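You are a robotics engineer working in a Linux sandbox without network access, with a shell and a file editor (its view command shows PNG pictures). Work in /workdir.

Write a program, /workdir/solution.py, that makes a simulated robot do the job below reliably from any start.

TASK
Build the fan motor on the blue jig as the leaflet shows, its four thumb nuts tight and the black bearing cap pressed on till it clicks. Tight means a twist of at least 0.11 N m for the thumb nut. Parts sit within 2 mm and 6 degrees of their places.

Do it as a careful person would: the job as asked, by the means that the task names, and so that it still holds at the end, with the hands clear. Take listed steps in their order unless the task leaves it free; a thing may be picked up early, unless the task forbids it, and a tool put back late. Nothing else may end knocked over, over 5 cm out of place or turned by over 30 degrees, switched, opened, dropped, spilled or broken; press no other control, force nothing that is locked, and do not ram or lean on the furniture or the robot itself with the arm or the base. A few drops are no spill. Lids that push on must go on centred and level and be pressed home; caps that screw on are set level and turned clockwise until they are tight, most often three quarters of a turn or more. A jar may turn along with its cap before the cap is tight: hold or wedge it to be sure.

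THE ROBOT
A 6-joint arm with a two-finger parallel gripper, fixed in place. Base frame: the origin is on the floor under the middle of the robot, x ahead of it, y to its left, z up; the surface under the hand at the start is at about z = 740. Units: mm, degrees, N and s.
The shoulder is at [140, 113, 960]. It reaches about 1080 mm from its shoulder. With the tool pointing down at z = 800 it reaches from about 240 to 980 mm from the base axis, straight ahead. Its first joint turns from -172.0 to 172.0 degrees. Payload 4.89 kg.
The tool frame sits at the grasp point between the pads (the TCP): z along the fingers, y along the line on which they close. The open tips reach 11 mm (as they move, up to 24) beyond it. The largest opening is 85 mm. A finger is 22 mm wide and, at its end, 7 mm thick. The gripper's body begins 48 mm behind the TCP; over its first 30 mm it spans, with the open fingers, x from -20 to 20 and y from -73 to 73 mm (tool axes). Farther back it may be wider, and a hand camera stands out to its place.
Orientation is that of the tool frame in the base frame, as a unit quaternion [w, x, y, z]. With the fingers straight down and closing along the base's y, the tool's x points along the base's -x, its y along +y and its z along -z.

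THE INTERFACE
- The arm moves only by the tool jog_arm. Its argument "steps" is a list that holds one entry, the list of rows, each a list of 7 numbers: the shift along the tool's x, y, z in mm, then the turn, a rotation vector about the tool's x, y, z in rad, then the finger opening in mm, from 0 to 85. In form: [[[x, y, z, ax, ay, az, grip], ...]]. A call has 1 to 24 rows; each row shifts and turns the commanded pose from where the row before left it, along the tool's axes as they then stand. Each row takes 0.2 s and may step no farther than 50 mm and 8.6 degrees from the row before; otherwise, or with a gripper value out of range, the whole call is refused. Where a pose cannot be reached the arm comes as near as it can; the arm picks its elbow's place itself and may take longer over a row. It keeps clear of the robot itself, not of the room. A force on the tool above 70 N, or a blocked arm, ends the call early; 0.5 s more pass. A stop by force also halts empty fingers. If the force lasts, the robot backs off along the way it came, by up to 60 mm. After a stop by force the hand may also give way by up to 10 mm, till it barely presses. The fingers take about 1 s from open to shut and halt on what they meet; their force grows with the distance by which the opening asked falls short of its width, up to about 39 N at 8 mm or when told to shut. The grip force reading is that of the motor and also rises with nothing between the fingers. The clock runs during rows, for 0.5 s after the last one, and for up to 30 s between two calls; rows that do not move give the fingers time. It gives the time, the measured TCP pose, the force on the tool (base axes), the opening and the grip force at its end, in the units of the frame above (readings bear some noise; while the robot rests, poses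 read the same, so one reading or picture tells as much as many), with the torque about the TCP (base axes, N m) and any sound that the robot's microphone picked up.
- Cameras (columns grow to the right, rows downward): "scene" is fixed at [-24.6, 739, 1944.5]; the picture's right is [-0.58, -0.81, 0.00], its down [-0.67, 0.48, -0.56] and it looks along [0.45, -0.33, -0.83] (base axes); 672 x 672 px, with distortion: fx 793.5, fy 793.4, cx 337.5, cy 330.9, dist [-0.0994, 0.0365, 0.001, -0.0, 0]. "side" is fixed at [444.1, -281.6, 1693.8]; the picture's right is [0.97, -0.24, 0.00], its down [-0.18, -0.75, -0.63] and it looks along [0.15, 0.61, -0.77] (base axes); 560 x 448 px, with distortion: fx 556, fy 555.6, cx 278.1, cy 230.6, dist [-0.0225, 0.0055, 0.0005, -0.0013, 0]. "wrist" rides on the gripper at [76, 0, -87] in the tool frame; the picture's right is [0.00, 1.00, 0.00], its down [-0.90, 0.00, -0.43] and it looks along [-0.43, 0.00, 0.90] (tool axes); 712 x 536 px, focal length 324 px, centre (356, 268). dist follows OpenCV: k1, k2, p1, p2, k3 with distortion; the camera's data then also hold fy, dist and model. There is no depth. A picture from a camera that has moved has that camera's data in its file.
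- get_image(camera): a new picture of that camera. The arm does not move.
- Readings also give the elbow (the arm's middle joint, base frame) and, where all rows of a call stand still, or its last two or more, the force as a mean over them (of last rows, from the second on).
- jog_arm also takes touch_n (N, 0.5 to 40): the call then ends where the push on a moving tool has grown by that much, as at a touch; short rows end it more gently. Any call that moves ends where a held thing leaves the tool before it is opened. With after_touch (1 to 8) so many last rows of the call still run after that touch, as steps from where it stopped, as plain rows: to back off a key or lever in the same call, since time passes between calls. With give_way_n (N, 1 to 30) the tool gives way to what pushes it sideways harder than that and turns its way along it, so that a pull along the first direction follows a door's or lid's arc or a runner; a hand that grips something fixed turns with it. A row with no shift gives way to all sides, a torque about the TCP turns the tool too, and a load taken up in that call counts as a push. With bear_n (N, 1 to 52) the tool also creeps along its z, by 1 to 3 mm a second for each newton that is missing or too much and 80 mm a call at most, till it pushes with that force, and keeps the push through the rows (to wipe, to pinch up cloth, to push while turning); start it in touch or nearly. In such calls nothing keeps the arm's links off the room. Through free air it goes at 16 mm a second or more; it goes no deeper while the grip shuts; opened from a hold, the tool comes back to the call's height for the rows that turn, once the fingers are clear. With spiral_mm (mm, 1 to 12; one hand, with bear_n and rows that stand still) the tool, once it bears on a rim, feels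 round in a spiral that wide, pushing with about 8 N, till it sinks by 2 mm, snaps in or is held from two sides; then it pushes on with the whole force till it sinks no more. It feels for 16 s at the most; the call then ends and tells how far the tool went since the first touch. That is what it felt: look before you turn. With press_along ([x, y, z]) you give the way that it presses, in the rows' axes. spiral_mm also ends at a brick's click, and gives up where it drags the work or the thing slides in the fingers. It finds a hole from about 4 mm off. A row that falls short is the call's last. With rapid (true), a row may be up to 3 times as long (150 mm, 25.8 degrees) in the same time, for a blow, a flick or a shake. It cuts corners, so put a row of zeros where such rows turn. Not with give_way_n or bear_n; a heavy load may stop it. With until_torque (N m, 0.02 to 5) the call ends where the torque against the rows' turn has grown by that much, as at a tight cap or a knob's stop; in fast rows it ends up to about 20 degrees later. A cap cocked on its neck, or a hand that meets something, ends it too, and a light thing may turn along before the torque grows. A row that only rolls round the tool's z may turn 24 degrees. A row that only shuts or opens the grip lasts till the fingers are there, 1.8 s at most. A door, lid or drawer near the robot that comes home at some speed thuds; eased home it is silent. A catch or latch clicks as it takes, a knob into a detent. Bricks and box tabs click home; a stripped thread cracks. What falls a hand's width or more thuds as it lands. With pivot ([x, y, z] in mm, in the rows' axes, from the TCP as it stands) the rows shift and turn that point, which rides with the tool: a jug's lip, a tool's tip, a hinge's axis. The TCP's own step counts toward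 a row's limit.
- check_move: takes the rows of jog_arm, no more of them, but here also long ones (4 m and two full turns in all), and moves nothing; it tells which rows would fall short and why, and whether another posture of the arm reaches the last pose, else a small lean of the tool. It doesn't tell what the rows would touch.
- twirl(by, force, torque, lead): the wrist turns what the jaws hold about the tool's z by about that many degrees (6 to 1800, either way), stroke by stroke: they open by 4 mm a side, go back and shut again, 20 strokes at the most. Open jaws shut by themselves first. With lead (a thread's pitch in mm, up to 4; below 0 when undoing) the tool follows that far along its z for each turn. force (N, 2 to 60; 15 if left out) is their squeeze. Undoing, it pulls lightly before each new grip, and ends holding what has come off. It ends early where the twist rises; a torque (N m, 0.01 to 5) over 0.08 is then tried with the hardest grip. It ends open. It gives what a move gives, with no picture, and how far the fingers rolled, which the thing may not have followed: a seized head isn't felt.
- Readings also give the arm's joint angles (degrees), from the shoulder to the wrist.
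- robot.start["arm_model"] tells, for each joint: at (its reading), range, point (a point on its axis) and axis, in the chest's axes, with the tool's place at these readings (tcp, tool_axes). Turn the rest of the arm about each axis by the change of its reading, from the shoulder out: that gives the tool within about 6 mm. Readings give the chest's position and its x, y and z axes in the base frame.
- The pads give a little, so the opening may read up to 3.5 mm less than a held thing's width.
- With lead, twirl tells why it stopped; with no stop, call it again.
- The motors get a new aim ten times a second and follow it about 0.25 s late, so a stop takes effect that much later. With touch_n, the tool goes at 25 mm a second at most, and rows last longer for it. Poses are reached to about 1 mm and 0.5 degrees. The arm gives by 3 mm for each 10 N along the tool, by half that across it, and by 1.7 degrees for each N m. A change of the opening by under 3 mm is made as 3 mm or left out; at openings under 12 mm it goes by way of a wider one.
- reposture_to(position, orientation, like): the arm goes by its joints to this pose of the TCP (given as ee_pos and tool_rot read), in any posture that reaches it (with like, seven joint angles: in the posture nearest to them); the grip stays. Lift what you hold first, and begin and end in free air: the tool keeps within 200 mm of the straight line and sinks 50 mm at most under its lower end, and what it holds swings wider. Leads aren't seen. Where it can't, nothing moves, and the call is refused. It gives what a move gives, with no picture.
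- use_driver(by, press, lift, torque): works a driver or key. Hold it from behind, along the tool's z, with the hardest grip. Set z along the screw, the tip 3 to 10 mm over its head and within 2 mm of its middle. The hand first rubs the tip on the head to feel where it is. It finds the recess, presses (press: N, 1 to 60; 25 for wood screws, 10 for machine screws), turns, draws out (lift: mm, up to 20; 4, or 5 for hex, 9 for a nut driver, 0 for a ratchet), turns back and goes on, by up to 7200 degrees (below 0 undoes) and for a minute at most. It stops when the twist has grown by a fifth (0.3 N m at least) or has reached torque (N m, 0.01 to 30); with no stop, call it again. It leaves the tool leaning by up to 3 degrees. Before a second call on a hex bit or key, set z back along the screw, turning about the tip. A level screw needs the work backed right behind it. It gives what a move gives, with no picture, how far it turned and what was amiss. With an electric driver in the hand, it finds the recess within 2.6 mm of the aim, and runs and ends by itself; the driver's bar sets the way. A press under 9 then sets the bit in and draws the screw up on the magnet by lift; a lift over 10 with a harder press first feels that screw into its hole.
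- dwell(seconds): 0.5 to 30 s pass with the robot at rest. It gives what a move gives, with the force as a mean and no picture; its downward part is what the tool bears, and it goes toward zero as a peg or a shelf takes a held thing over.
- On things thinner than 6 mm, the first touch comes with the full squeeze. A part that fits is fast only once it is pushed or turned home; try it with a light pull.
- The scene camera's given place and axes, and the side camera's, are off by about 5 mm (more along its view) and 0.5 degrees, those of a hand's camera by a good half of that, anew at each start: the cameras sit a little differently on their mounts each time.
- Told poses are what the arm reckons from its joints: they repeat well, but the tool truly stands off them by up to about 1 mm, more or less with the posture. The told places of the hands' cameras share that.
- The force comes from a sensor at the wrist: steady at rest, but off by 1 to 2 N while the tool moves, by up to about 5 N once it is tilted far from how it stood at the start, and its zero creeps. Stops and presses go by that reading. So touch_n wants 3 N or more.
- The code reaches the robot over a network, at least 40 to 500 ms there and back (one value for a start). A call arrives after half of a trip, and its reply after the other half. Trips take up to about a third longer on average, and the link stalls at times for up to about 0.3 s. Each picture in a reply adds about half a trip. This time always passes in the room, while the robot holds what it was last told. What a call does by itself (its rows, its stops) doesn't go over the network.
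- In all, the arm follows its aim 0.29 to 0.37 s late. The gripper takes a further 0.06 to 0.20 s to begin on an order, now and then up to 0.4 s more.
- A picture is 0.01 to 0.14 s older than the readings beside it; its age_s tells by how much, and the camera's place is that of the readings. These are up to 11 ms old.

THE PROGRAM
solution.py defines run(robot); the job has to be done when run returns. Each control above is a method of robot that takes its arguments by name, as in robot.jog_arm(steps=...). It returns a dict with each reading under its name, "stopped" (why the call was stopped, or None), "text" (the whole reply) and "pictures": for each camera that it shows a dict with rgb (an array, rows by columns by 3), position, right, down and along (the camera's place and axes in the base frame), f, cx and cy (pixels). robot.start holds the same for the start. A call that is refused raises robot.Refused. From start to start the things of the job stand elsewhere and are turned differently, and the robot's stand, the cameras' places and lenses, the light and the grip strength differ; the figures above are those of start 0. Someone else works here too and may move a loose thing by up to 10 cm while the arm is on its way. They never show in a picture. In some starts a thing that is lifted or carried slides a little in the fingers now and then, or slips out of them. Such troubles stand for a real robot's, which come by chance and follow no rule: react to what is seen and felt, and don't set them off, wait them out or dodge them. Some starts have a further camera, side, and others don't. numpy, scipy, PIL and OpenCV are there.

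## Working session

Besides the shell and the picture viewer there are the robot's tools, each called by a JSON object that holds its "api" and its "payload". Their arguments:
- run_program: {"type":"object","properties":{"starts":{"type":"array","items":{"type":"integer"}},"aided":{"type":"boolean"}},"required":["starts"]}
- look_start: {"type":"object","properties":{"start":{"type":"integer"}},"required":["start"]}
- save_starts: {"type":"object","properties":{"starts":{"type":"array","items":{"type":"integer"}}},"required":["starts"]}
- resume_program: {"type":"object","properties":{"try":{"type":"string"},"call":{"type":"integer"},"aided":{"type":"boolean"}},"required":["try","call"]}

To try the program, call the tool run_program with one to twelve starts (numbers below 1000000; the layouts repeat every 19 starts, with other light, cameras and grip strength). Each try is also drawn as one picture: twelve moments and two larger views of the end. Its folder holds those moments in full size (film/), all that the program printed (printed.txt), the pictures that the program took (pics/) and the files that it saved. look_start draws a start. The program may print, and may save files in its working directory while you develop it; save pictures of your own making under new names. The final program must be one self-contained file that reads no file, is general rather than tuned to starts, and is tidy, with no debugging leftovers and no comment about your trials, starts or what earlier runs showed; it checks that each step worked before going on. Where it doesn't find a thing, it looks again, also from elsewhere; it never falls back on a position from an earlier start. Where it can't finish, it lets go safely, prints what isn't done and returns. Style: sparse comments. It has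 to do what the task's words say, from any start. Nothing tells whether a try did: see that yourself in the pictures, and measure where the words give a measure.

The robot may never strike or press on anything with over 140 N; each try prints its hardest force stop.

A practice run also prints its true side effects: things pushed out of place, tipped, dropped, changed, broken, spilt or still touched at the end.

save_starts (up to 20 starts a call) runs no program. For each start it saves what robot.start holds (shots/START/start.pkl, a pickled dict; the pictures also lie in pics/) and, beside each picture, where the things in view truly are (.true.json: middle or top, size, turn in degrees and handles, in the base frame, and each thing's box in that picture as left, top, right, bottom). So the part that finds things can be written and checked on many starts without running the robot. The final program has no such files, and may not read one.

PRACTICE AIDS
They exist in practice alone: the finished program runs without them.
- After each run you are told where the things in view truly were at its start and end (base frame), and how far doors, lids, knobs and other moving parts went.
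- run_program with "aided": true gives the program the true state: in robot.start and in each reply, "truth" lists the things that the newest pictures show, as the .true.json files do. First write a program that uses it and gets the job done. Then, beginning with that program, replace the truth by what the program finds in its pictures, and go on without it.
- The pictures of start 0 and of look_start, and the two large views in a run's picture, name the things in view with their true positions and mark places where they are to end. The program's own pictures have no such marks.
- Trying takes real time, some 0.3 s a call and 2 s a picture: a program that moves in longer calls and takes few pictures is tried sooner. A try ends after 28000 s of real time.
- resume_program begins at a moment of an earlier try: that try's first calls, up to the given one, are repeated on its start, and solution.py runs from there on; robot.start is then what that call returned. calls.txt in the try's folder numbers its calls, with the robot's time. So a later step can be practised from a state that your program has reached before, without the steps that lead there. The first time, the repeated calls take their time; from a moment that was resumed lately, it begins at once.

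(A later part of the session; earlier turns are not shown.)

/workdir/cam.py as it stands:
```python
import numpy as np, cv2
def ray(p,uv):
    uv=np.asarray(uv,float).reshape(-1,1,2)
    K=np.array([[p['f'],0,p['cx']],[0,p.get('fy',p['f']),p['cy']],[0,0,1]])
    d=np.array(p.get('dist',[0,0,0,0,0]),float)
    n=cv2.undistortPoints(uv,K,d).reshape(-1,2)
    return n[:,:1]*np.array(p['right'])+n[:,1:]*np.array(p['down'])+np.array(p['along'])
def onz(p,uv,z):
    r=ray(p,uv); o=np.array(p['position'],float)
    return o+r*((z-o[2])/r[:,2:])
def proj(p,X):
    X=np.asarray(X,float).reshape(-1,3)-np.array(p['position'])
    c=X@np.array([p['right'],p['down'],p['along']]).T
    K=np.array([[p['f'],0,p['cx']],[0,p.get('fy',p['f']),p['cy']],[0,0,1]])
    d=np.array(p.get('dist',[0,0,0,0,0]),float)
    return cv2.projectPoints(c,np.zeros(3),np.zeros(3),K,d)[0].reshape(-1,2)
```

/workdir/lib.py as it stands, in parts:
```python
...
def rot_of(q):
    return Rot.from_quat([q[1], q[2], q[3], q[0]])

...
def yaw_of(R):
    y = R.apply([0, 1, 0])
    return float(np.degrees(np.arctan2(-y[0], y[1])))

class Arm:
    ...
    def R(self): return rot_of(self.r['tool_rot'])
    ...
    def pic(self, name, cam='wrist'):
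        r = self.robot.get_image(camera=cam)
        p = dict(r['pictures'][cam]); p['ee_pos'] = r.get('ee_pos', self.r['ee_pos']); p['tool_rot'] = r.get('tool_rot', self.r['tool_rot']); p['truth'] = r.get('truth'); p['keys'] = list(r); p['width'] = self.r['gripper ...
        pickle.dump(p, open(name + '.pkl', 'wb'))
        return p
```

{"api": "run_program", "payload": {"starts": [0], "aided": true}}

```text
start 0: the program ran to its end; ended at 177 s after 130 calls; force stops 0; side effects: none; picture: runs/004_start0/film.png
truly, at the start (base frame, mm): motor jig middle [670.0, 365.0, 752.0], turned -90.0 degrees; rear end shield middle [568.0, 571.0, 776.0], turned -95.0 degrees; wound stator middle [676.0, 561.0, 762.0], turned -95.0 degrees; rotor middle [706.0, 120.0, 798.0], turned -90.0 degrees; spacer sleeve middle [706.0, 182.0, 749.0], turned -90.0 degrees; front end shield middle [685.0, 656.0, 754.0], turned -95.0 degrees; felt oil ring middle [558.0, 693.0, 750.0], turned -95.0 degrees; bronze bush middle [640.0, 182.0, 753.0], turned -90.0 degrees; felt oil ring middle [597.0, 641.0, 750.0], turned -95.0 degrees; bronze bush middle [640.0, 120.0, 753.0], turned -90.0 degrees; bearing cap middle [706.0, 58.0, 754.0], turned -90.0 degrees; thumb nut middle [574.0, 182.0, 751.0], turned -90.0 degrees; thumb nut middle [574.0, 120.0, 751.0], turned -90.0 degrees; thumb nut middle [574.0, 58.0, 751.0], turned -90.0 degrees; thumb nut middle [640.0, 58.0, 751.0], turned -90.0 degrees; rotor tray middle [640.0, 120.0, 751.0], turned -90.0 degrees
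truly, at the end (base frame, mm): motor jig middle [670.0, 365.0, 752.0], turned -90.0 degrees; rear end shield middle [568.0, 571.0, 776.0], turned -95.0 degrees; wound stator middle [676.0, 561.0, 762.0], turned -95.0 degrees; rotor middle [706.0, 120.0, 798.0], turned -90.0 degrees; spacer sleeve middle [706.0, 182.0, 749.0], turned -90.0 degrees; front end shield middle [685.0, 656.0, 754.0], turned -95.0 degrees; felt oil ring middle [558.0, 693.0, 750.0], turned -95.0 degrees; bronze bush middle [640.0, 182.0, 753.0], turned -90.0 degrees; felt oil ring middle [597.0, 641.0, 750.0], turned -95.0 degrees; bronze bush middle [640.0, 120.0, 753.0], turned -90.0 degrees; bearing cap middle [706.0, 58.0, 754.0], turned -90.0 degrees; thumb nut middle [574.0, 182.0, 751.0], turned -90.0 degrees; thumb nut middle [574.0, 120.0, 751.0], turned -90.0 degrees; thumb nut middle [574.0, 58.0, 751.0], turned -90.0 degrees; thumb nut middle [640.0, 58.0, 751.0], turned -90.0 degrees; rotor tray middle [640.0, 120.0, 751.0], turned -90.0 degrees
0 0 [ 0.1 -0.5  0.1] [-0.11  0.   -0.  ] 5.1
1 0 [ 0.   1.1 -0.3] [ 0.34 -0.11  0.  ] 8.5
2 0 [-0.2 -1.   0. ] [-0.11  0.23 -0.  ] 12.0
3 0 [-0.2  0.6 -0.6] [-0.11 -0.11 -0.  ] 15.2
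4 60 [ 0.7 -0.   0.4] [0.08 0.31 0.  ] 20.0
5 120 [-0.1  0.5 -0.4] [-0.06 -0.1   0.1 ] 24.6
6 165 [ 0.1 -0.4  0. ] [ 0.21 -0.14  0.3 ] 28.9
7 -60 [0.3 0.4 0.4] [-0.1   0.06  0.25] 38.9
8 -120 [-0.2  0.5 -0.3] [ 0.1   0.06 -0.25] 43.5
9 0 [-0.3 -0.7 -1. ] [-0.34  0.    0.11] 49.8
['stopped', 'text', 'taken', 'truth', 'pictures']
small [0.3, 0, 0] [689.7 364.3 809.1] [612.7 364.8 895.7]
small [0.3, 0, 0] [689.7 364.3 809.1] [612.7 364.8 895.7]
small [0.3, 0, 0] [689.  364.7 809.3] [611.7 365.4 895.7]
small [-0.3, 0, 0] [689.  364.7 809.3] [611.8 365.4 895.7]
small [-0.3, 0, 0] [689.7 364.2 809.2] [612.7 364.9 895.6]
small [0, 0.3, 0] [689.7 364.3 809.2] [612.7 364.9 895.6]
small [0, 0.3, 0] [689.7 365.7 809.2] [612.7 365.8 895.7]
small [0, -1, 0] [689.8 363.7 809.3] [612.9 364.3 895.8]
small [0, 0, -1] [689.8 364.  810.4] [612.8 364.5 897. ]
small [0, 0, -5] [689.7 364.2 815.6] [612.8 364.4 901.9]
small [0, 0, 5] [689.7 364.1 810.1] [612.7 364.6 896.6]
```

```bash
cd /workdir; python3 -c "
import pickle,cv2,numpy as np
from cam import *
P=lambda n:pickle.load(open(f'runs/004_start0/{n}.pkl','rb'))
p0=P('jig9'); g0=cv2.cvtColor(p0['rgb'],cv2.COLOR_RGB2GRAY).astype(np.float32)
print(p0['position'],p0['right'],p0['down'],p0['along'])
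X=np.array([670,365,760.])
u0=proj(p0,X)[0]; print(u0)
for i in range(11):
    p=P(f'small{i}'); g=cv2.cvtColor(p['rgb'],cv2.COLOR_RGB2GRAY).astype(np.float32)
    M=np.eye(2,3,dtype=np.float32); m=np.zeros(g.shape,np.uint8); m[90:310,200:510]=1
    _,M=cv2.findTransformECC(g0[90:310,200:510].copy(),g[90:310,200:510].copy(),M,cv2.MOTION_AFFINE)
    q=M@np.array([u0[0]-200,u0[1]-90,1])+[200,90]
    print(i,'seen',(q-u0).round(2),'told',(proj(p,X)[0]-u0).round(2),p['position'],p['along'])
L=lambda n:P(n)['rgb'][:,:,::-1]
N=['grip85','grip60','grip40','grip25','grip15','grip0']
cv2.imwrite('m2.png',np.vstack([np.hstack([L(N[i*3+j]) for j in range(3)]) for i in range(2)]))
def C(n,X,s=110,k=2.4):
    p=P(n); u=proj(p,X)[0].astype(int); im=cv2.copyMakeBorder(p['rgb'][:,:,::-1],200,200,200,200,0)
    return cv2.resize(im[u[1]+200-s:u[1]+200+s,u[0]+200-s:u[0]+200+s],(500,500),interpolation=cv2.INTER_CUBIC)[::-1,::-1]
rows=[]
for nm,X in (('rear',[568,571,776]),('stator',[676,561,762]),('front',[685,656,754])):
    rows.append(np.hstack([C(f'{nm}{i}',X,125 if nm=='rear' else 90) for i in (0,1,2,3)]))
rows.append(np.hstack([C('rotor2',[706,120,798]),C('rotor3',[706,120,798],160),C('bush0',[640,182,753],50),C('bush3',[680,160,763],150)]))
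cv2.imwrite('m.png',np.vstack(rows))
"
```

```text
[612.7 364.8 895.7] [ 1.0e-04  1.0e+00 -4.2e-03] [0.9026 0.0018 0.4305] [ 0.4305 -0.0039 -0.9026]
[357.70579233 253.26696566]
0 seen [-0.    0.01] told [0.03 0.  ] [612.7 364.8 895.7] [ 0.4305 -0.0039 -0.9026]
1 seen [ 0.01 -0.24] told [0.03 0.  ] [612.7 364.8 895.7] [ 0.4305 -0.0039 -0.9026]
2 seen [-1.35  1.73] told [-1.16  2.12] [611.7 365.4 895.7] [ 0.4302 -0.0044 -0.9027]
3 seen [-1.3   1.77] told [-1.13  1.92] [611.8 365.4 895.7] [ 0.4302 -0.0044 -0.9027]
4 seen [ 0.06 -0.03] told [-0.08  0.09] [612.7 364.9 895.6] [ 0.4305 -0.0042 -0.9026]
5 seen [0.01 0.02] told [-0.08  0.09] [612.7 364.9 895.6] [ 0.4305 -0.0042 -0.9026]
6 seen [-2.45  0.42] told [-2.19  0.07] [612.7 365.8 895.7] [ 0.4303 -0.0039 -0.9027]
7 seen [ 0.78 -0.11] told [ 1.27 -0.39] [612.9 364.3 895.8] [ 0.4302 -0.0043 -0.9027]
8 seen [ 0.75 -1.27] told [ 0.63 -1.33] [612.8 364.5 897. ] [ 0.4306 -0.0038 -0.9026]
9 seen [ 0.75 -5.45] told [ 0.88 -5.44] [612.8 364.4 901.9] [ 0.4309 -0.004  -0.9024]
10 seen [ 0.74 -1.08] told [ 0.56 -0.66] [612.7 364.6 896.6] [ 0.4303 -0.0042 -0.9027]
```

View /workdir/m.png

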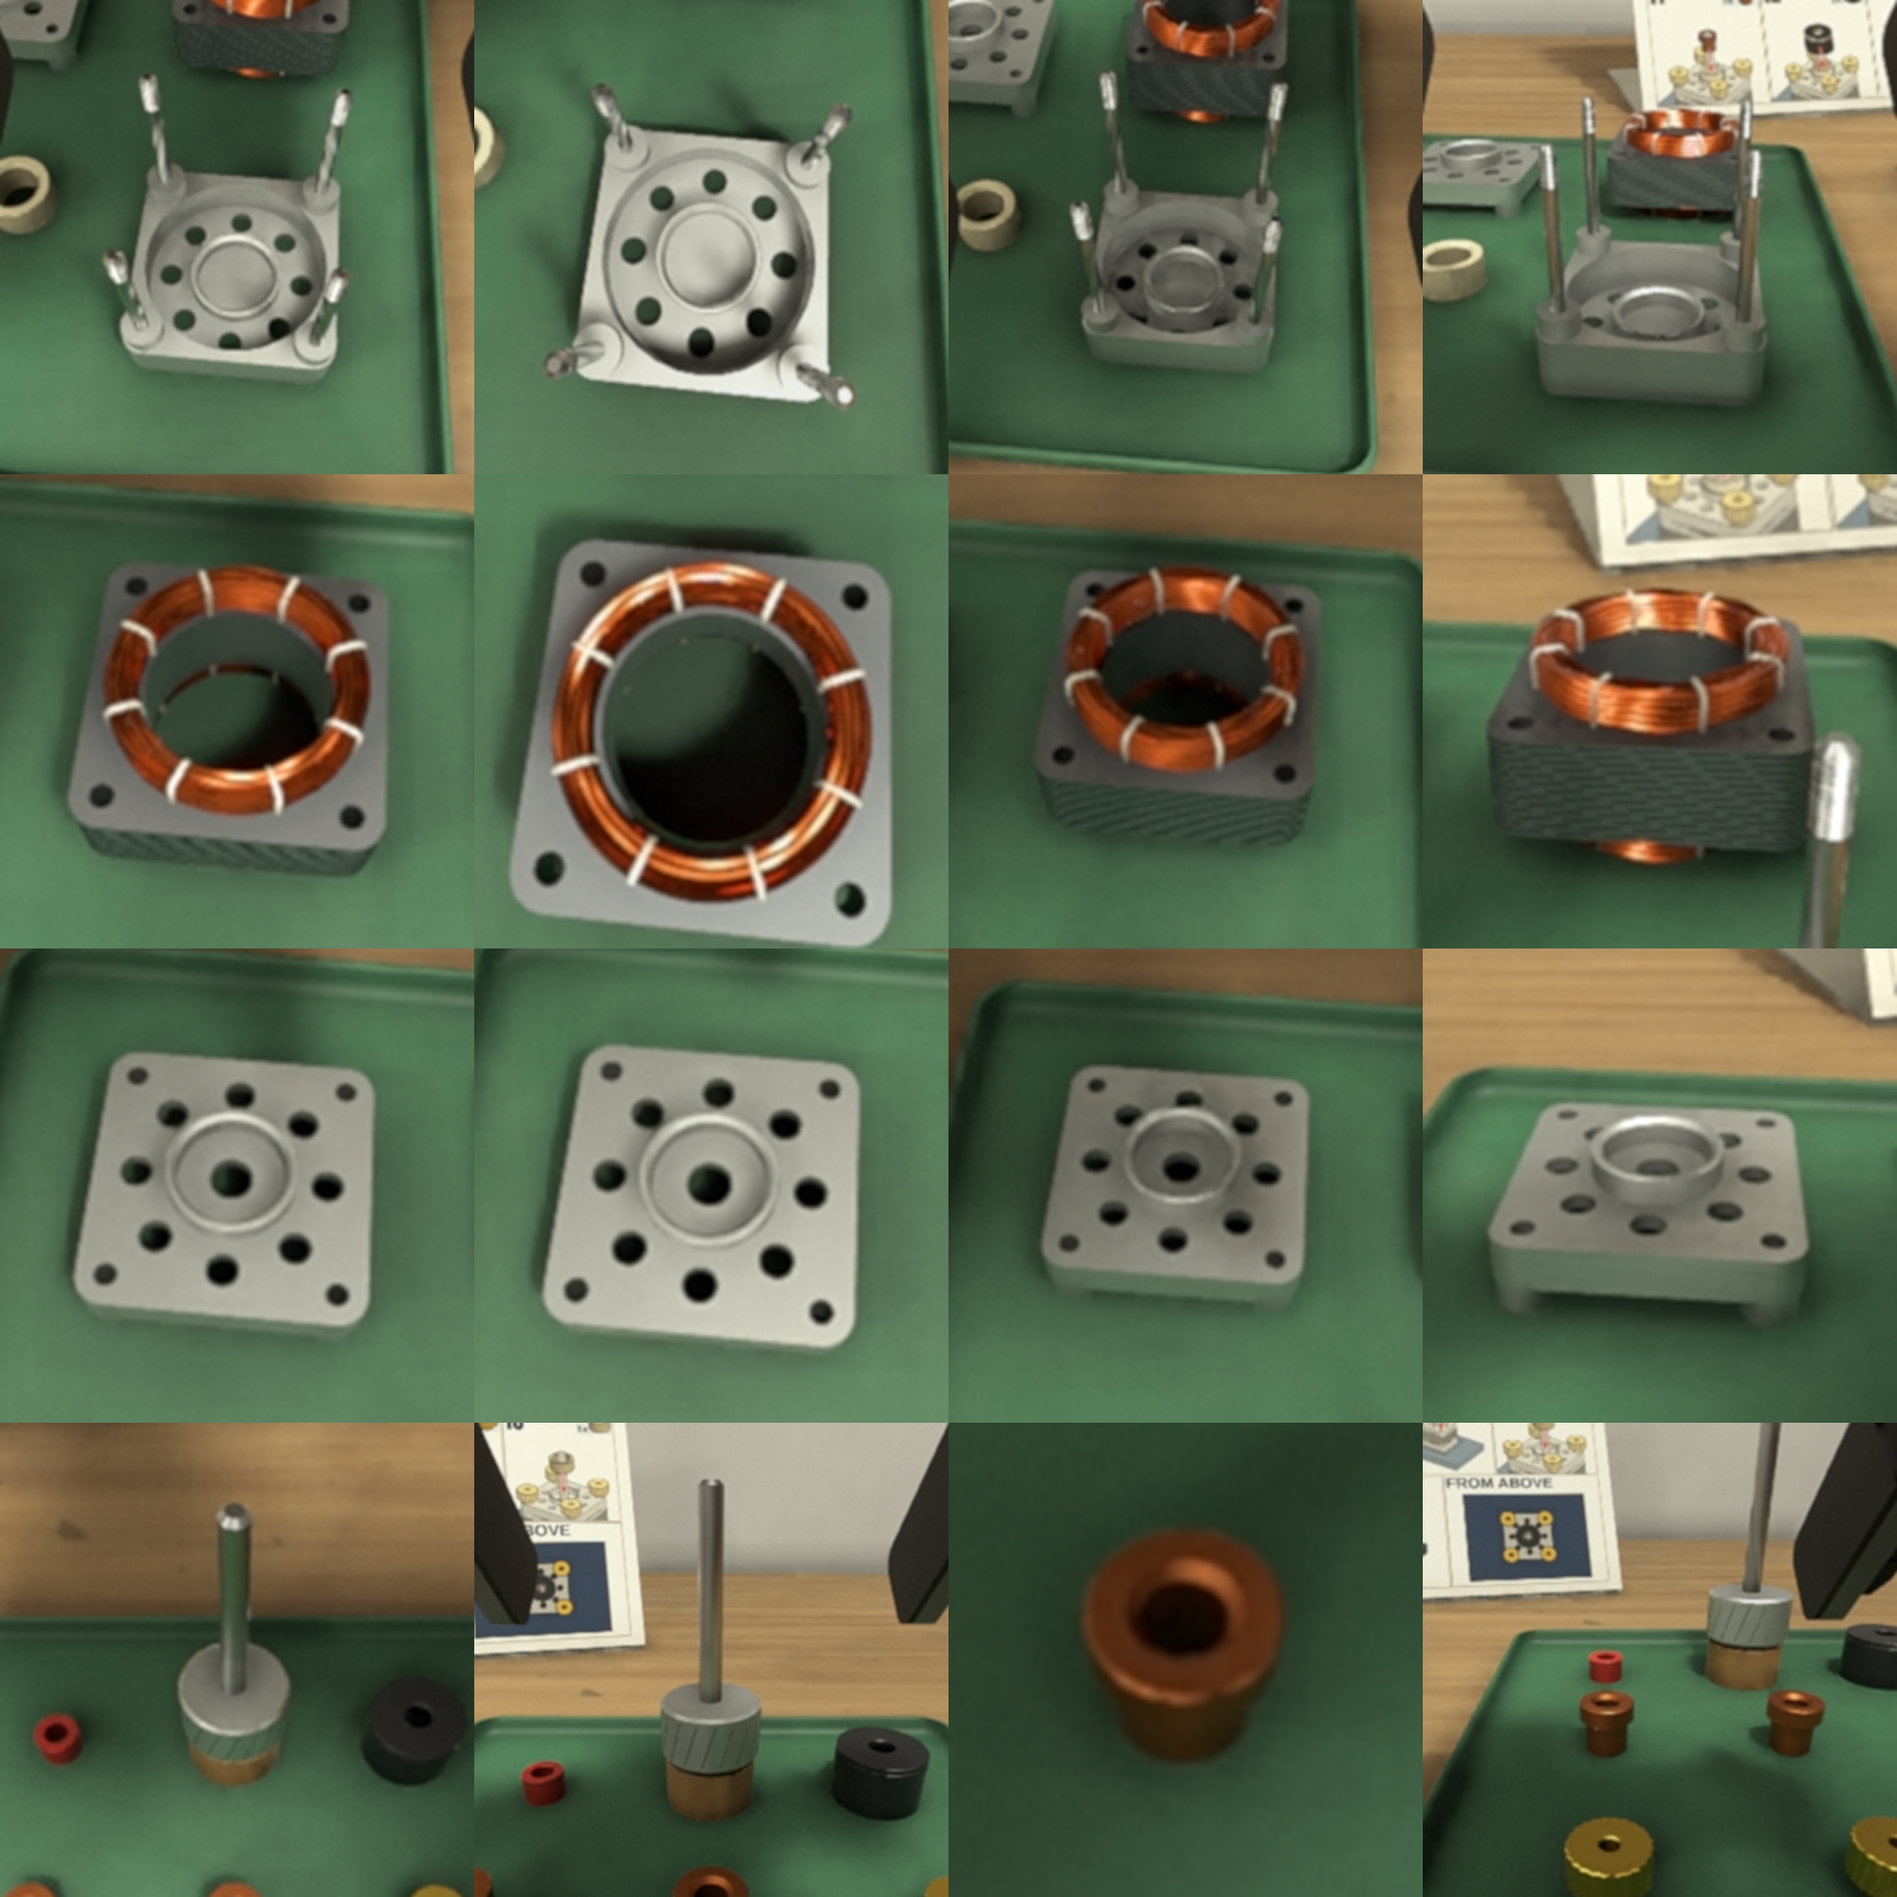

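View /workdir/m2.png

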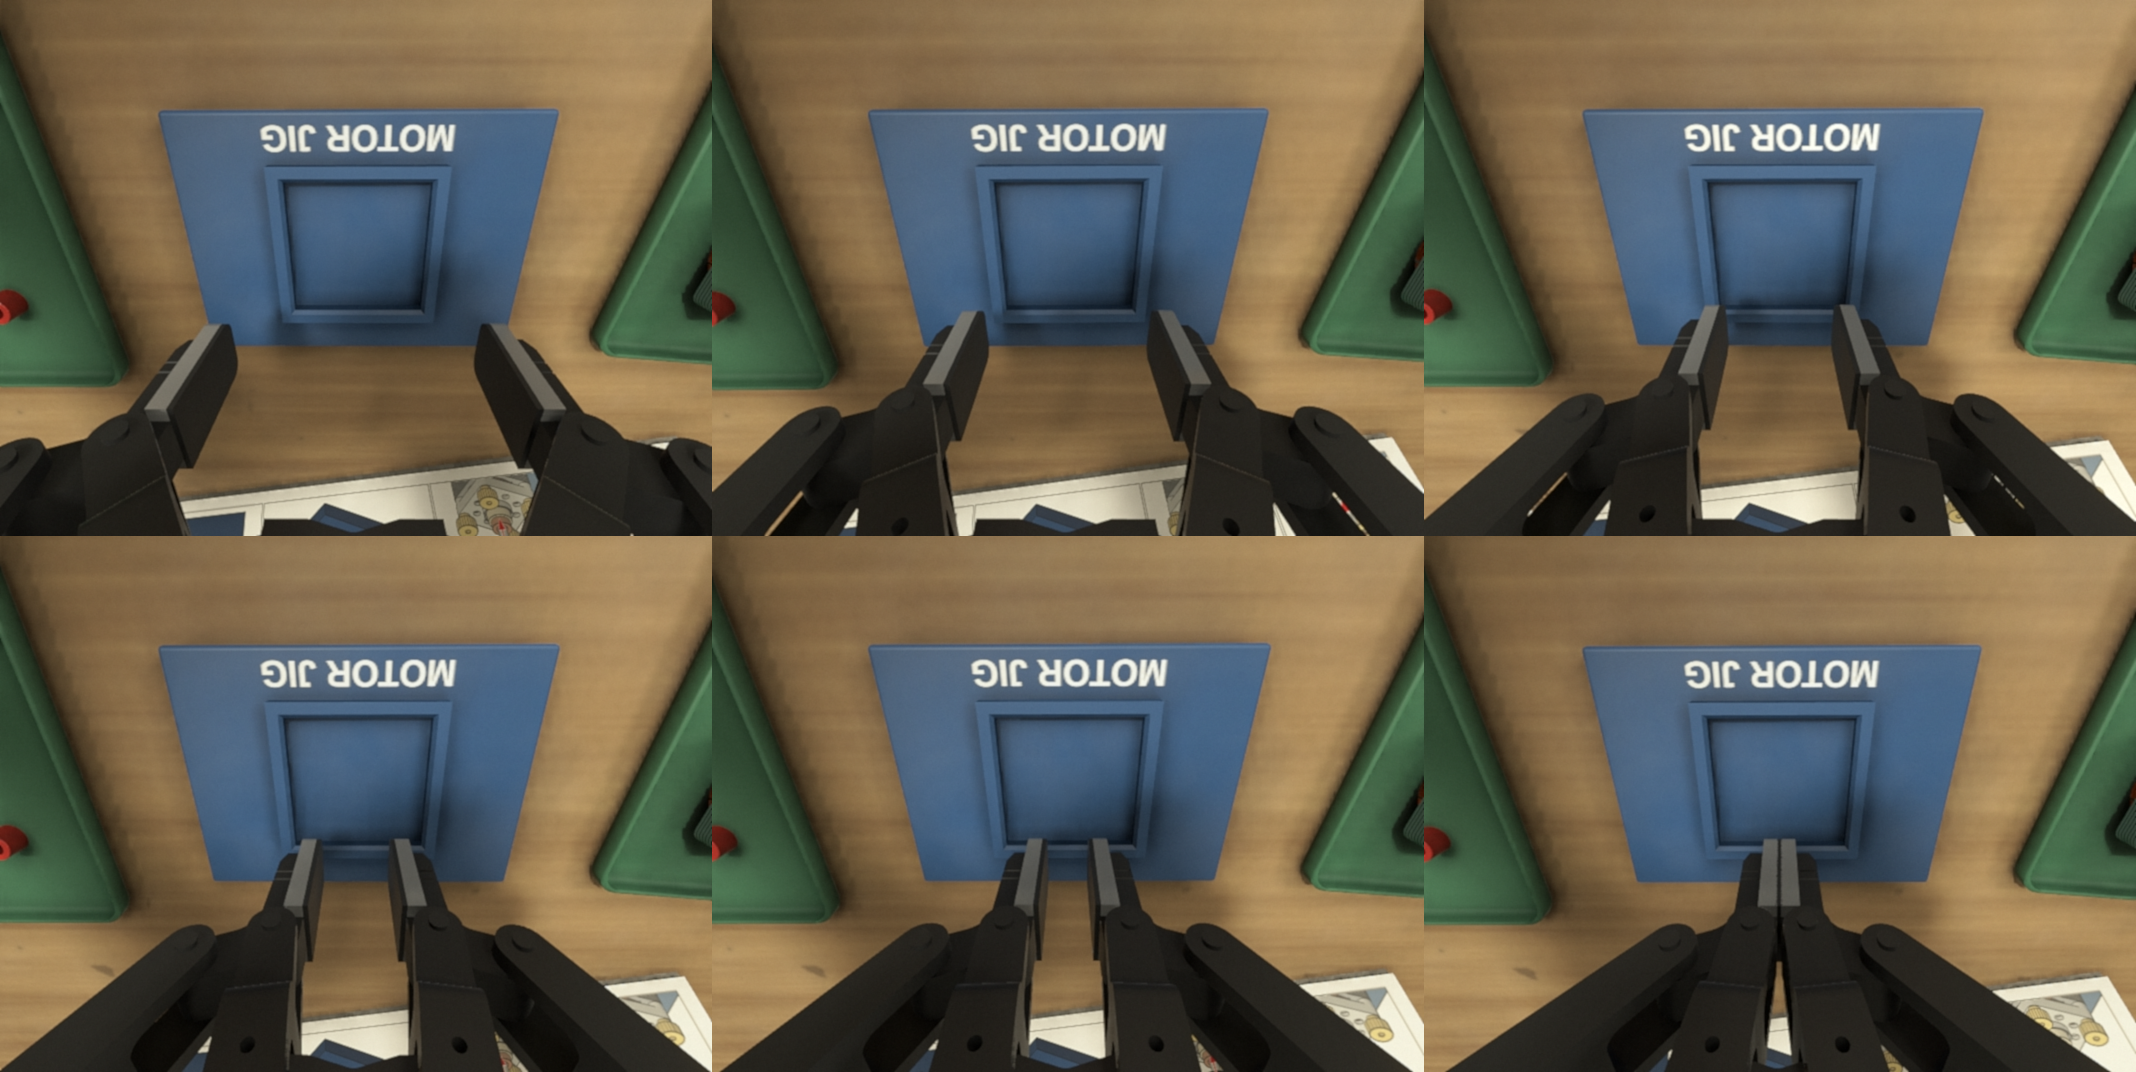

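```bash
cd /workdir; python3 -c "
import pickle,cv2,numpy as np
from cam import *
from lib import *
T=[]
for s in range(19):
    d=pickle.load(open(f'shots/{s}/start.pkl','rb')); p=d['pictures']['wrist']; R=rot_of(d['tool_rot'])
    print(s,R.inv().apply(p['position']-d['ee_pos']).round(1),R.inv().apply(p['along']).round(3),R.inv().apply(p['right']).round(3),d['gripper_width'])
    if s<12:
        im=p['rgb'][300:480,120:600,::-1].copy()
        im=(255*(im/255.)**0.6).astype(np.uint8)
        for u in (231,481): cv2.line(im,(u-120,0),(u-120,40),(0,0,255),1)
        cv2.line(im,(0,24),(480,24),(0,0,255),1)
        T.append(im)
cv2.imwrite('m.png',np.vstack([np.hstack(T[i*3:i*3+3]) for i in range(4)]))
"
```

```text
0 [ 76.9   0.  -86.5] [-0.431  0.     0.903] [ 0.  1. -0.] 85.2
1 [ 75.6  -0.1 -86.5] [-0.431  0.001  0.902] [ 0.001  1.    -0.   ] 85.2
2 [ 76.9  -0.7 -86.6] [-0.43  -0.     0.903] [0.001 1.    0.001] 85.2
3 [ 76.8  -0.7 -86.7] [-0.43  -0.001  0.903] [-0.001  1.     0.001] 85.3
4 [ 76.7  -0.1 -86.2] [-0.431 -0.     0.903] [0. 1. 0.] 85.1
5 [ 75.5  -0.5 -86.5] [-0.43   0.     0.903] [-0.  1. -0.] 85.2
6 [ 76.6  -0.8 -86.5] [-0.43   0.001  0.903] [ 0.001  1.    -0.   ] 85.2
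7 [ 76.4   0.6 -86.4] [-0.431  0.002  0.902] [ 0.001  1.    -0.001] 85.3
8 [ 76.    0.5 -86.5] [-0.429  0.     0.903] [ 0.001  1.    -0.   ] 85.2
9 [ 76.3   0.8 -86.7] [-0.43  -0.     0.903] [-0.002  1.    -0.   ] 85.3
10 [ 76.    0.5 -86.6] [-0.43   0.     0.903] [0.001 1.    0.   ] 85.2
11 [ 76.2   0.6 -86.7] [-0.431  0.     0.902] [ 0.     1.    -0.001] 85.1
12 [ 75.6  -0.1 -86.4] [-0.431  0.     0.903] [0.001 1.    0.   ] 85.2
13 [ 77.2  -0.3 -86.3] [-0.431  0.     0.902] [-0.001  1.    -0.001] 85.2
14 [ 77.    0.9 -86.5] [-0.431  0.001  0.902] [ 0.     1.    -0.001] 85.1
15 [ 77.1  -0.2 -86.5] [-0.429  0.001  0.903] [ 0.002  1.    -0.   ] 85.3
16 [ 77.    0.6 -86.6] [-0.431  0.     0.902] [-0.  1. -0.] 85.3
17 [ 75.3   0.2 -86.4] [-0.43   0.     0.903] [-0.001  1.    -0.001] 85.1
18 [ 76.5   0.9 -86.4] [-0.43  -0.001  0.903] [0.    1.    0.001] 85.2
```

View /workdir/m.png

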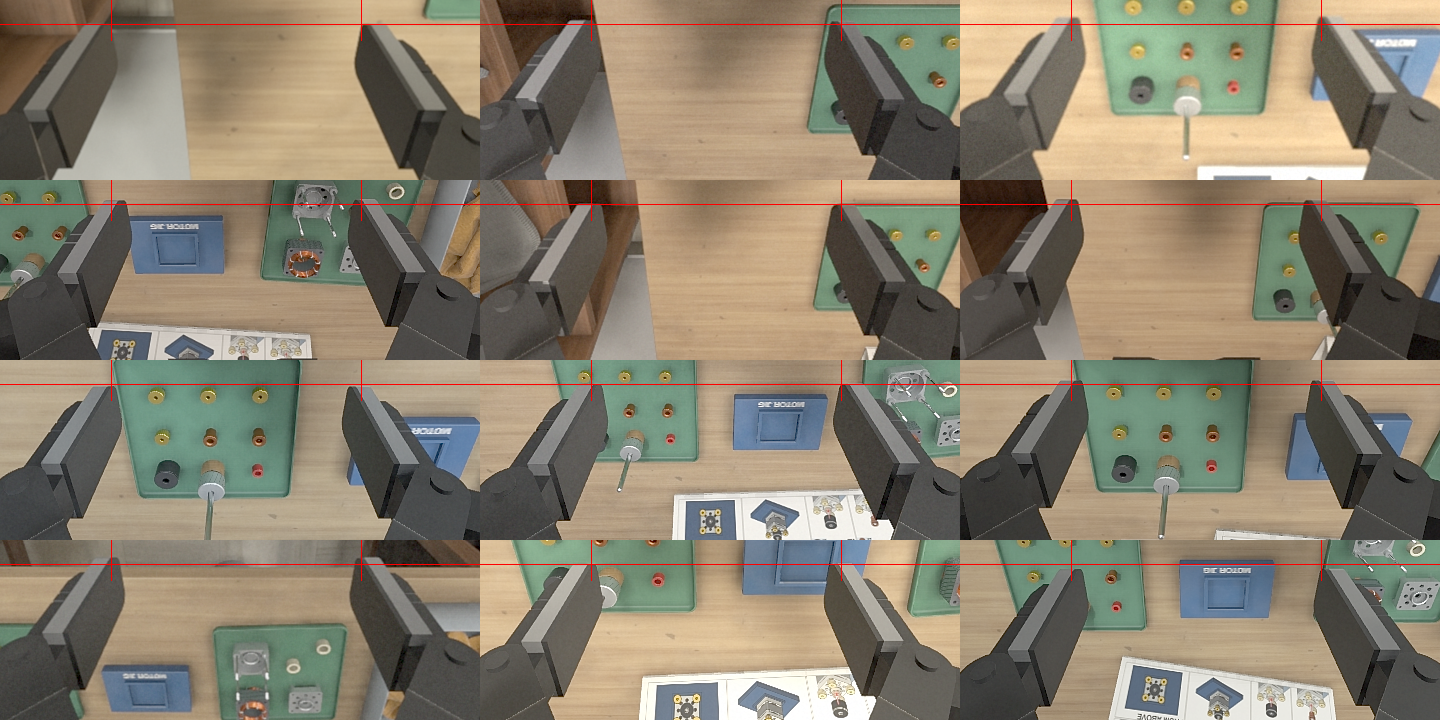

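```bash
cd /workdir; python3 -c "
import pickle,cv2,numpy as np
from cam import *
from lib import *
P=lambda n:pickle.load(open(f'runs/004_start0/{n}.pkl','rb'))
for n in [f'jig{i}' for i in range(10)]+[f'small{i}' for i in range(11)]+['rear0','rear3','front0','front1','bush0','bush3']:
    p=P(n); R=rot_of(p['tool_rot'])
    print(n,round(yaw_of(R)),R.inv().apply(p['position']-p['ee_pos']).round(2),R.inv().apply(p['along']).round(4),R.inv().apply(p['right']).round(4), p['ee_pos'])
"; cat runs/004_start0/pics/00[1-9]*json | head -c 600
```

```text
jig0 0 [ 77.2    0.13 -86.2 ] [-4.308e-01  5.000e-04  9.025e-01] [ 3.e-04  1.e+00 -4.e-04] [670.1, 364.5, 950.2]
jig1 0 [ 77.05   0.12 -86.41] [-0.4295 -0.0013  0.903 ] [1.0e-04 1.0e+00 1.4e-03] [669.9, 365.9, 880.1]
jig2 0 [ 76.8    0.13 -86.6 ] [-4.296e-01 -1.000e-04  9.031e-01] [3.e-04 1.e+00 2.e-04] [699.6, 364.2, 810.2]
jig3 0 [ 76.9    0.23 -86.7 ] [-4.296e-01  4.000e-04  9.030e-01] [ 6.e-04  1.e+00 -3.e-04] [669.9, 365.2, 809.2]
jig4 60 [ 76.4    0.78 -86.19] [-4.299e-01 -2.000e-04  9.029e-01] [-6.e-04  1.e+00 -0.e+00] [680.5, 382.1, 810.6]
jig5 120 [ 75.36   0.71 -86.67] [-4.300e-01 -7.000e-04  9.029e-01] [9.0000e-04 1.0001e+00 1.2000e-03] [660.0, 382.7, 809.5]
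jig6 165 [ 75.37  -0.35 -86.29] [-0.4298  0.0019  0.9029] [ 0.0014  1.     -0.0014] [650.7, 369.7, 810.5]
jig7 -60 [ 76.86  -0.88 -86.28] [-4.309e-01  2.000e-04  9.024e-01] [1.7e-03 1.0e+00 7.0e-04] [680.3, 348.2, 810.5]
jig8 -120 [ 76.09  -0.84 -86.02] [-0.432   0.0011  0.9019] [ 1.7000e-03  1.0001e+00 -4.0000e-04] [659.9, 348.2, 809.7]
jig9 0 [ 77.     0.15 -86.6 ] [-4.305e-01 -3.000e-04  9.026e-01] [-1.e-04  1.e+00  2.e-04] [689.7, 364.3, 809.1]
small0 0 [ 77.     0.15 -86.6 ] [-4.305e-01 -3.000e-04  9.026e-01] [-1.e-04  1.e+00  3.e-04] [689.7, 364.3, 809.1]
small1 0 [ 77.     0.15 -86.6 ] [-4.305e-01 -3.000e-04  9.026e-01] [-1.e-04  1.e+00  3.e-04] [689.7, 364.3, 809.1]
small2 0 [ 77.3    0.35 -86.4 ] [-4.302e-01 -8.000e-04  9.027e-01] [-2.e-04  1.e+00  7.e-04] [689.0, 364.7, 809.3]
small3 0 [ 77.2    0.35 -86.4 ] [-4.302e-01 -8.000e-04  9.027e-01] [-2.e-04  1.e+00  8.e-04] [689.0, 364.7, 809.3]
small4 0 [ 77.     0.35 -86.4 ] [-4.305e-01 -6.000e-04  9.026e-01] [0.e+00 1.e+00 7.e-04] [689.7, 364.2, 809.2]
small5 0 [ 77.     0.25 -86.4 ] [-4.305e-01 -6.000e-04  9.026e-01] [0.e+00 1.e+00 7.e-04] [689.7, 364.3, 809.2]
small6 0 [ 77.    -0.42 -86.5 ] [-0.4303  0.0015  0.9027] [ 3.0e-04  1.0e+00 -1.6e-03] [689.7, 365.7, 809.2]
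small7 0 [ 76.9    0.25 -86.5 ] [-4.302e-01 -7.000e-04  9.027e-01] [0.e+00 1.e+00 8.e-04] [689.8, 363.7, 809.3]
small8 0 [ 77.     0.15 -86.6 ] [-4.306e-01 -2.000e-04  9.026e-01] [1.e-04 1.e+00 2.e-04] [689.8, 364.0, 810.4]
small9 0 [ 76.9   -0.15 -86.3 ] [-4.309e-01 -4.000e-04  9.024e-01] [1.e-04 1.e+00 4.e-04] [689.7, 364.2, 815.6]
small10 0 [ 7.70e+01 -2.00e-02 -8.65e+01] [-0.4303  0.0012  0.9027] [ 1.0e-04  1.0e+00 -1.3e-03] [689.7, 364.1, 810.1]
rear0 0 [ 77.1   0.3 -86.6] [-4.306e-01 -1.000e-04  9.025e-01] [-4.e-04  1.e+00 -1.e-04] [567.7, 570.4, 840.3]
rear3 0 [ 77.04   0.1  -86.89] [-0.4306  0.001   0.9025] [ 7.e-04  1.e+00 -8.e-04] [523.1, 570.8, 834.9]
front0 0 [ 77.1   0.4 -86.6] [-0.4285 -0.      0.9035] [8.e-04 1.e+00 4.e-04] [684.7, 654.8, 841.1]
front1 0 [ 77.23   0.15 -86.75] [-4.303e-01 -5.000e-04  9.027e-01] [6.e-04 1.e+00 9.e-04] [703.9, 654.2, 839.8]
bush0 0 [ 77.24  -0.31 -86.09] [-0.4322  0.      0.9018] [1.1e-03 1.0e+00 5.0e-04] [639.7, 182.9, 800.0]
bush3 0 [ 77.19  -0.12 -87.  ] [-0.4326  0.002   0.9016] [ 0.0014  1.     -0.0016] [594.7, 182.2, 814.8]
{"position": [592.9, 364.8, 1036.4], "right": [-0.0003, 1.0, -0.0016], "down": [0.9025, 0.001, 0.4308], "along": [0.4308, -0.0013, -0.9025], "f": 323.6, "cx": 356.0, "cy": 268.0, "age_s": 0.073}{"position": [592.5, 365.5, 966.2], "right": [-0.0001, 1.0, 0.0046], "down": [0.9013, -0.0019, 0.4331], "along": [0.4331, 0.0041, -0.9013], "f": 323.6, "cx": 356.0, "cy": 268.0, "age_s": 0.092}
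```

```bash
cd /workdir; cat > vis.py <<'E'
import numpy as np, cv2, pickle
from scipy.spatial.transform import Rotation as Rot
from scipy.optimize import least_squares
MOUNT = np.array([76.25, 0.0, -86.5])
TILT = np.radians(25.48)
CAM_AXES = np.array([[0, 1, 0], [-np.cos(TILT), 0, -np.sin(TILT)], [-np.sin(TILT), 0, np.cos(TILT)]])

class View:
    def __init__(self, pic, mount=np.zeros(6)):
        self.rgb = pic['rgb']
        self.img = cv2.GaussianBlur(pic['rgb'].astype(np.float32), (0, 0), 0.6)
        self.f, self.c = pic['f'], np.array([pic['cx'], pic['cy']]) - 0.5
        u, _, vt = np.linalg.svd(np.array([pic['right'], pic['down'], pic['along']], float))
        self.R = (u @ vt).T @ CAM_AXES
        self.p = np.array(pic['position'], float) - self.R @ MOUNT
        self.set_mount(mount)
    def set_mount(self, m):
        self.o = self.p + self.R @ (MOUNT + m[:3])
        self.A = CAM_AXES @ Rot.from_rotvec(m[3:6]).as_matrix().T @ self.R.T
    def project(self, X):
        q = (np.asarray(X, float) - self.o) @ self.A.T
        return q[..., :2] / np.maximum(q[..., 2:], 1.0) * self.f + self.c
    def on_plane(self, uv, z):
        n = (np.asarray(uv, float) - self.c) / self.f
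        d = n[..., :1] * self.A[0] + n[..., 1:] * self.A[1] + self.A[2]
        return self.o + d * (z - self.o[2]) / d[..., 2:]
    def sample(self, uv, img=None):
        uv = uv.astype(np.float32)
        return cv2.remap(self.img if img is None else img, uv[..., 0], uv[..., 1], cv2.INTER_CUBIC, borderMode=cv2.BORDER_REPLICATE)
    def plan(self, centre, z, half, res):
        g = np.arange(-half, half + res / 2, res)
        X = np.stack(np.broadcast_arrays(centre[0] + g[:, None], centre[1] + g[None, :], z), -1)
        return self.sample(self.project(X)), g
    def edges(self, X, T, reach):
        u = self.project(X)
        t = self.project(X + 0.1 * T) - u
        t /= np.linalg.norm(t, axis=1, keepdims=True) + 1e-9
        n = np.stack([-t[:, 1], t[:, 0]], 1)
        s = np.arange(-reach - 1, reach + 1.01, 0.25)
        prof = sum(self.sample(u[:, None] + s[None, :, None] * n[:, None] + k * t[:, None]) for k in (-1, 0, 1)) / 3
        g = np.linalg.norm(prof[:, 4:] - prof[:, :-4], axis=2); s = s[2:-2]
        i = np.clip(g.argmax(1), 2, len(s) - 3); k = np.arange(len(u))
        a, b, c = g[k, i - 2], g[k, i], g[k, i + 2]
        ok = (b > a) & (b > c) & (b > 4) & (u > 3).all(1) & (u < np.array(self.rgb.shape[1::-1]) - 4).all(1)
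        d = s[i] + 0.25 * (a - c) / np.minimum(a - 2 * b + c, -1e-6)
        return u + d[:, None] * n, n, ok * np.minimum(b / 12, 1)

def circle(r, z, c=(0, 0), n=40):
    a = np.arange(n) * 2 * np.pi / n
    return np.stack([c[0] + r * np.cos(a), c[1] + r * np.sin(a), z + 0 * a], 1), np.stack([-np.sin(a), np.cos(a), 0 * a], 1)
def line(a, b, n):
    a, b = np.array(a, float), np.array(b, float)
    return a + (b - a) * np.linspace(0, 1, n)[:, None], np.tile((b - a) / np.linalg.norm(b - a), (n, 1))
def join(*c):
    return np.vstack([x[0] for x in c]), np.vstack([x[1] for x in c])
def rect(a, b, z, cut, n=20):
    return join(line((a, cut - b, z), (a, b - cut, z), n), line((a - cut, b, z), (cut - a, b, z), n), line((-a, b - cut, z), (-a, cut - b, z), n), line((cut - a, -b, z), (a - cut, -b, z), n))
def rz(deg):
    c, s = np.cos(np.radians(deg)), np.sin(np.radians(deg))
    return np.array([[c, -s, 0], [s, c, 0], [0, 0, 1]])
def place(m, pose):
    R = rz(pose[3])
    return m[0] @ R.T + pose[:3], m[1] @ R.T
def load(run, n, mount=np.zeros(6)):
    return View(pickle.load(open(f'runs/{run}/{n}.pkl', 'rb')), mount)
def fit(views, model, x0, reaches=(6, 3, 2, 1.5), mount=None, prior=None):
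    x = np.array(x0, float)
    for reach in reaches:
        if mount: [v.set_mount(mount(x)) for v in views]
        E = [v.edges(*model(x, v), reach) for v in views]
        def res(x):
            if mount: [v.set_mount(mount(x)) for v in views]
            r = [w * ((v.project(model(x, v)[0]) - q) * n).sum(1) for v, (q, n, w) in zip(views, E)]
            return np.concatenate(r + ([prior(x)] if prior else []))
        s = least_squares(res, x, loss='cauchy', f_scale=max(0.3, reach / 5), x_scale='jac'); x = s.x
    r = res(x); w = np.concatenate([e[2] for e in E]); r = r[:len(w)]
    return x, np.mean((np.abs(r) < 0.6) & (w > 0)), np.median(np.abs(r[w > 0]))
def show(v, X, centre, s=100, size=500):
    u = v.project(np.array(centre, float)).astype(int); k = size / (2 * s)
    im = cv2.copyMakeBorder(v.rgb[:, :, ::-1], 300, 300, 300, 300, 0)
    im = cv2.resize(im[u[1] + 300 - s:u[1] + 300 + s, u[0] + 300 - s:u[0] + 300 + s], (size, size), interpolation=cv2.INTER_CUBIC)
    if X is not None:
        for q in v.project(X):
            q = (q - u + s + 0.5) * k - 0.5
            cv2.circle(im, (int(q[0] * 16), int(q[1] * 16)), 12, (255, 0, 255), -1, cv2.LINE_AA, 4)
    return im
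E
cat > t1.py <<'E'
from vis import *
V=[load('004_start0',f'jig{i}') for i in (1,2,4,5,6,7,8,9)]
mount=lambda x:np.array([x[4],x[5],0,x[6],x[7],x[8]])
model=lambda x,v:place(rect(x[9],x[10],0,5,30),x[:4])
x,q,m=fit(V,model,[670,365,760,0,0,0,0,0,0,55,75],(12,6,3,2,1.5),mount)
np.set_printoptions(precision=3,suppress=True,linewidth=200)
print(x,q,m, np.degrees(x[6:9]))
M=mount(x); np.save('m004.npy',M)
for v in V:
    print(fit([v],lambda y,v:place(rect(x[9],x[10],0,5,30),y),x[:4],(3,2,1.5)))
y,q,m=fit(V,lambda y,v:place(rect(y[0],y[0],y[1],3),x[:4]),[35,4],(3,2,1.5));print(y,q,m)
y2,q,m=fit(V,lambda y,v:place(rect(y[0],y[0],y[1],3),x[:4]),[30,4],(3,2,1.5));print(y2,q,m)
X=place(join(rect(x[9],x[10],0,5,30),rect(y[0],y[0],y[1],3),rect(y2[0],y2[0],y2[1],3)),x[:4])[0]
cv2.imwrite('m.png',np.hstack([show(V[i],X,x[:3],130,800) for i in (1,3)]))
E
python3 t1.py
```

```text
[669.127 364.933 763.208   0.179  -3.405   0.483   0.003   0.001   0.001  54.782  74.678] 0.7885416666666667 0.18962714290231658 [0.146 0.073 0.03 ]
(array([669.445, 364.888, 763.174,   0.255]), np.float64(0.9), np.float64(0.16721938193647368))
(array([669.136, 364.826, 763.402,   0.204]), np.float64(0.9666666666666667), np.float64(0.10017931430676091))
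(array([669.097, 364.968, 762.907,   0.197]), np.float64(0.9333333333333333), np.float64(0.10828877532311389))
(array([669.08 , 364.988, 763.335,   0.16 ]), np.float64(0.85), np.float64(0.092709557470634))
(array([669.367, 364.831, 763.12 ,   0.211]), np.float64(0.75), np.float64(0.14056125240121062))
(array([668.995, 364.938, 763.13 ,   0.17 ]), np.float64(0.8916666666666667), np.float64(0.13080015873166068))
(array([669.276, 364.902, 763.341,   0.171]), np.float64(0.8166666666666667), np.float64(0.09799126361405577))
(array([669.063, 364.955, 763.26 ,   0.164]), np.float64(0.9166666666666666), np.float64(0.04953677890671896))
[35.378  7.263] 0.8390625 0.20443681408166897
[30.221  3.819] 0.5625 0.36461485854330133
```

View /workdir/m.png

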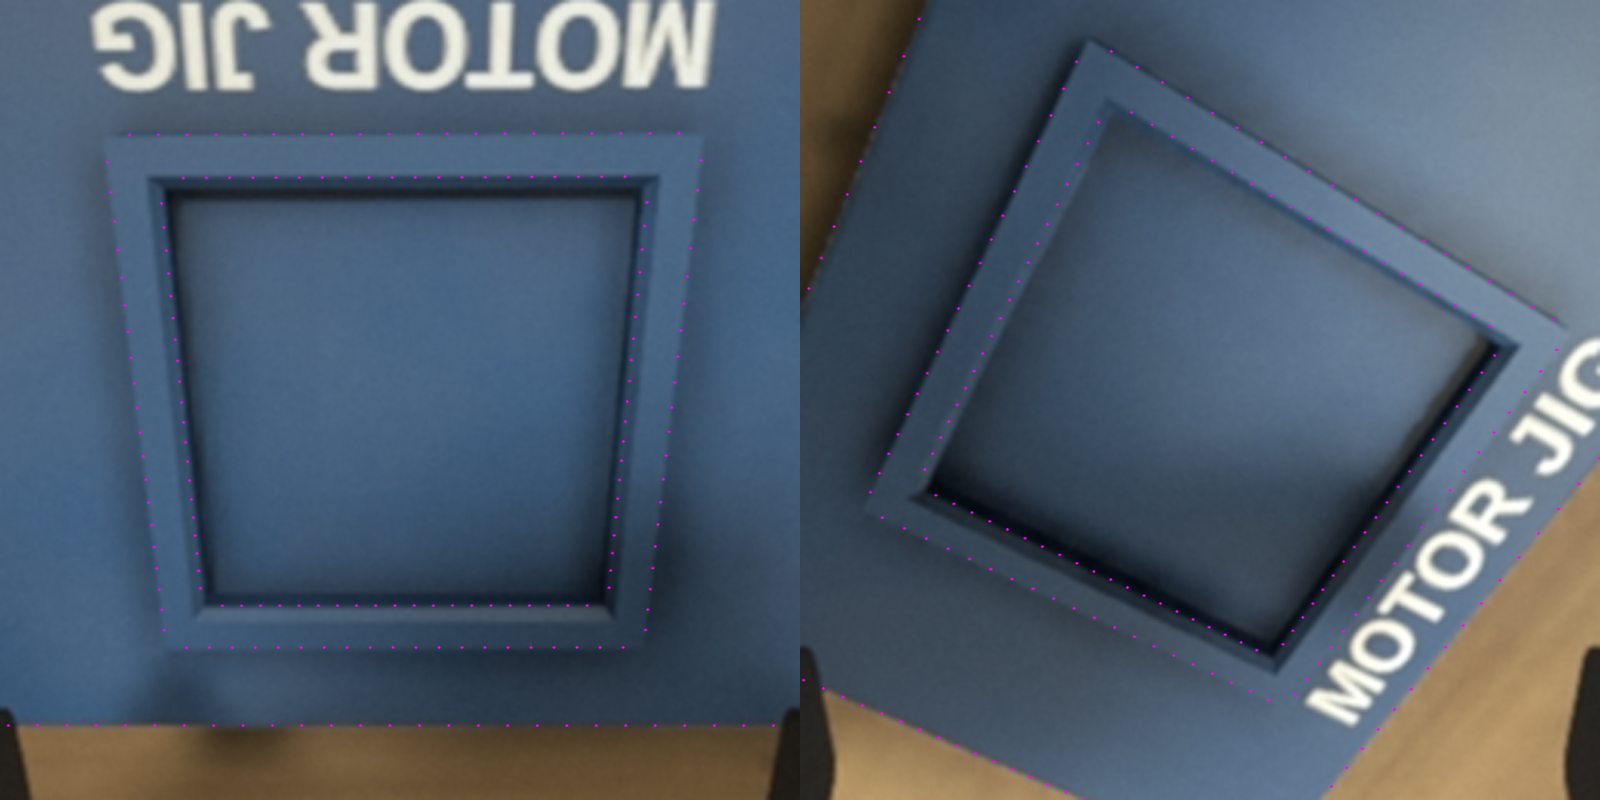

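```bash
cd /workdir; cat > t2.py <<'E'
from vis import *
np.set_printoptions(precision=2,suppress=True,linewidth=200)
M=np.load('m004.npy'); M[2]=6.47
ims=[]
for g in (85,60,40,25,15,0):
    v=load('004_start0',f'grip{g}',M)
    gy=np.arange(-60,60.01,0.125); gz=np.arange(-35,30.01,0.125)
    X=np.stack(np.broadcast_arrays(11.0,gy[None,:],gz[::-1,None]),-1)@v.R.T+v.p
    im=v.sample(v.project(X)); im=(255*(np.clip(im,0,255)/255)**0.6).astype(np.uint8)[:,:,::-1].copy()
    for y in range(-60,61,10): cv2.line(im,(int((y+60)*8),0),(int((y+60)*8),12),(0,0,255)); cv2.putText(im,str(y),(int((y+60)*8),25),0,0.4,(0,0,255))
    for z in range(-30,31,5): cv2.line(im,(0,int((30-z)*8)),(960,int((30-z)*8)),(0,0,255) if z==0 else (0,200,200),1); cv2.putText(im,str(z),(0,int((30-z)*8)),0,0.4,(0,0,255))
    if g in (85,40,15,0): ims.append(im)
    L=v.sample(v.project(X)).mean(2)
    row=L[np.abs(gz[::-1]-0)<5].mean(0); d=np.gradient(row)
    pk=[gy[i] for i in range(2,len(d)-2) if abs(d[i])>0.8 and abs(d[i])>=np.abs(d[i-2:i+3]).max()]
    w=g/2+3.3
    col=L[:,np.abs(np.abs(gy)-w)<1.5].mean(1); d=np.gradient(col)
    pz=[gz[::-1][i] for i in range(2,len(d)-2) if abs(d[i])>0.5 and abs(d[i])>=np.abs(d[i-2:i+3]).max()]
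    print(g,np.array(pk),np.array(pz))
cv2.imwrite('m.png',np.vstack([np.hstack(ims[:2]),np.hstack(ims[2:])]))
E
python3 t2.py
```

```text
85 [-51.   -49.   -43.75 -42.25 -38.25 -37.   -35.25  35.5   36.5   37.62  39.12  42.5   44.    49.38  51.62] [  7.75   7.25   6.62 -26.38 -27.88 -29.5  -30.25]
60 [-40.62 -36.62 -31.38 -30.   -24.62 -23.12  23.75  25.12  31.62  36.88  41.    44.38  47.  ] [ 16.25  15.62  15.    14.38 -18.5  -20.5  -22.  ]
40 [-31.38 -26.75 -21.5  -16.12 -15.    15.62  21.62  26.88  31.62  45.38  46.62  47.62] [ 21.    19.5   19.    18.25  17.5  -14.75 -16.88 -18.62]
25 [-24.38 -19.25 -14.   -12.62  -9.38   9.75  12.62  14.12  19.38  24.62  44.5   45.38  46.62  47.5 ] [ 20.88  20.25  19.62 -13.38 -15.5  -17.38]
15 [-19.75 -14.25  -9.12  -7.62  -5.5    6.     7.75   9.12  14.38  19.88  44.25  45.5   46.5   47.62] [ 20.88  20.25 -13.   -15.12 -15.5  -17.  ]
0 [-11.62  -5.75  -0.5    0.62   5.75  11.88  44.75  46.12  46.88  47.75] [ 23.    20.88  20.25  19.62 -13.38 -14.5  -15.12 -15.5 ]
```

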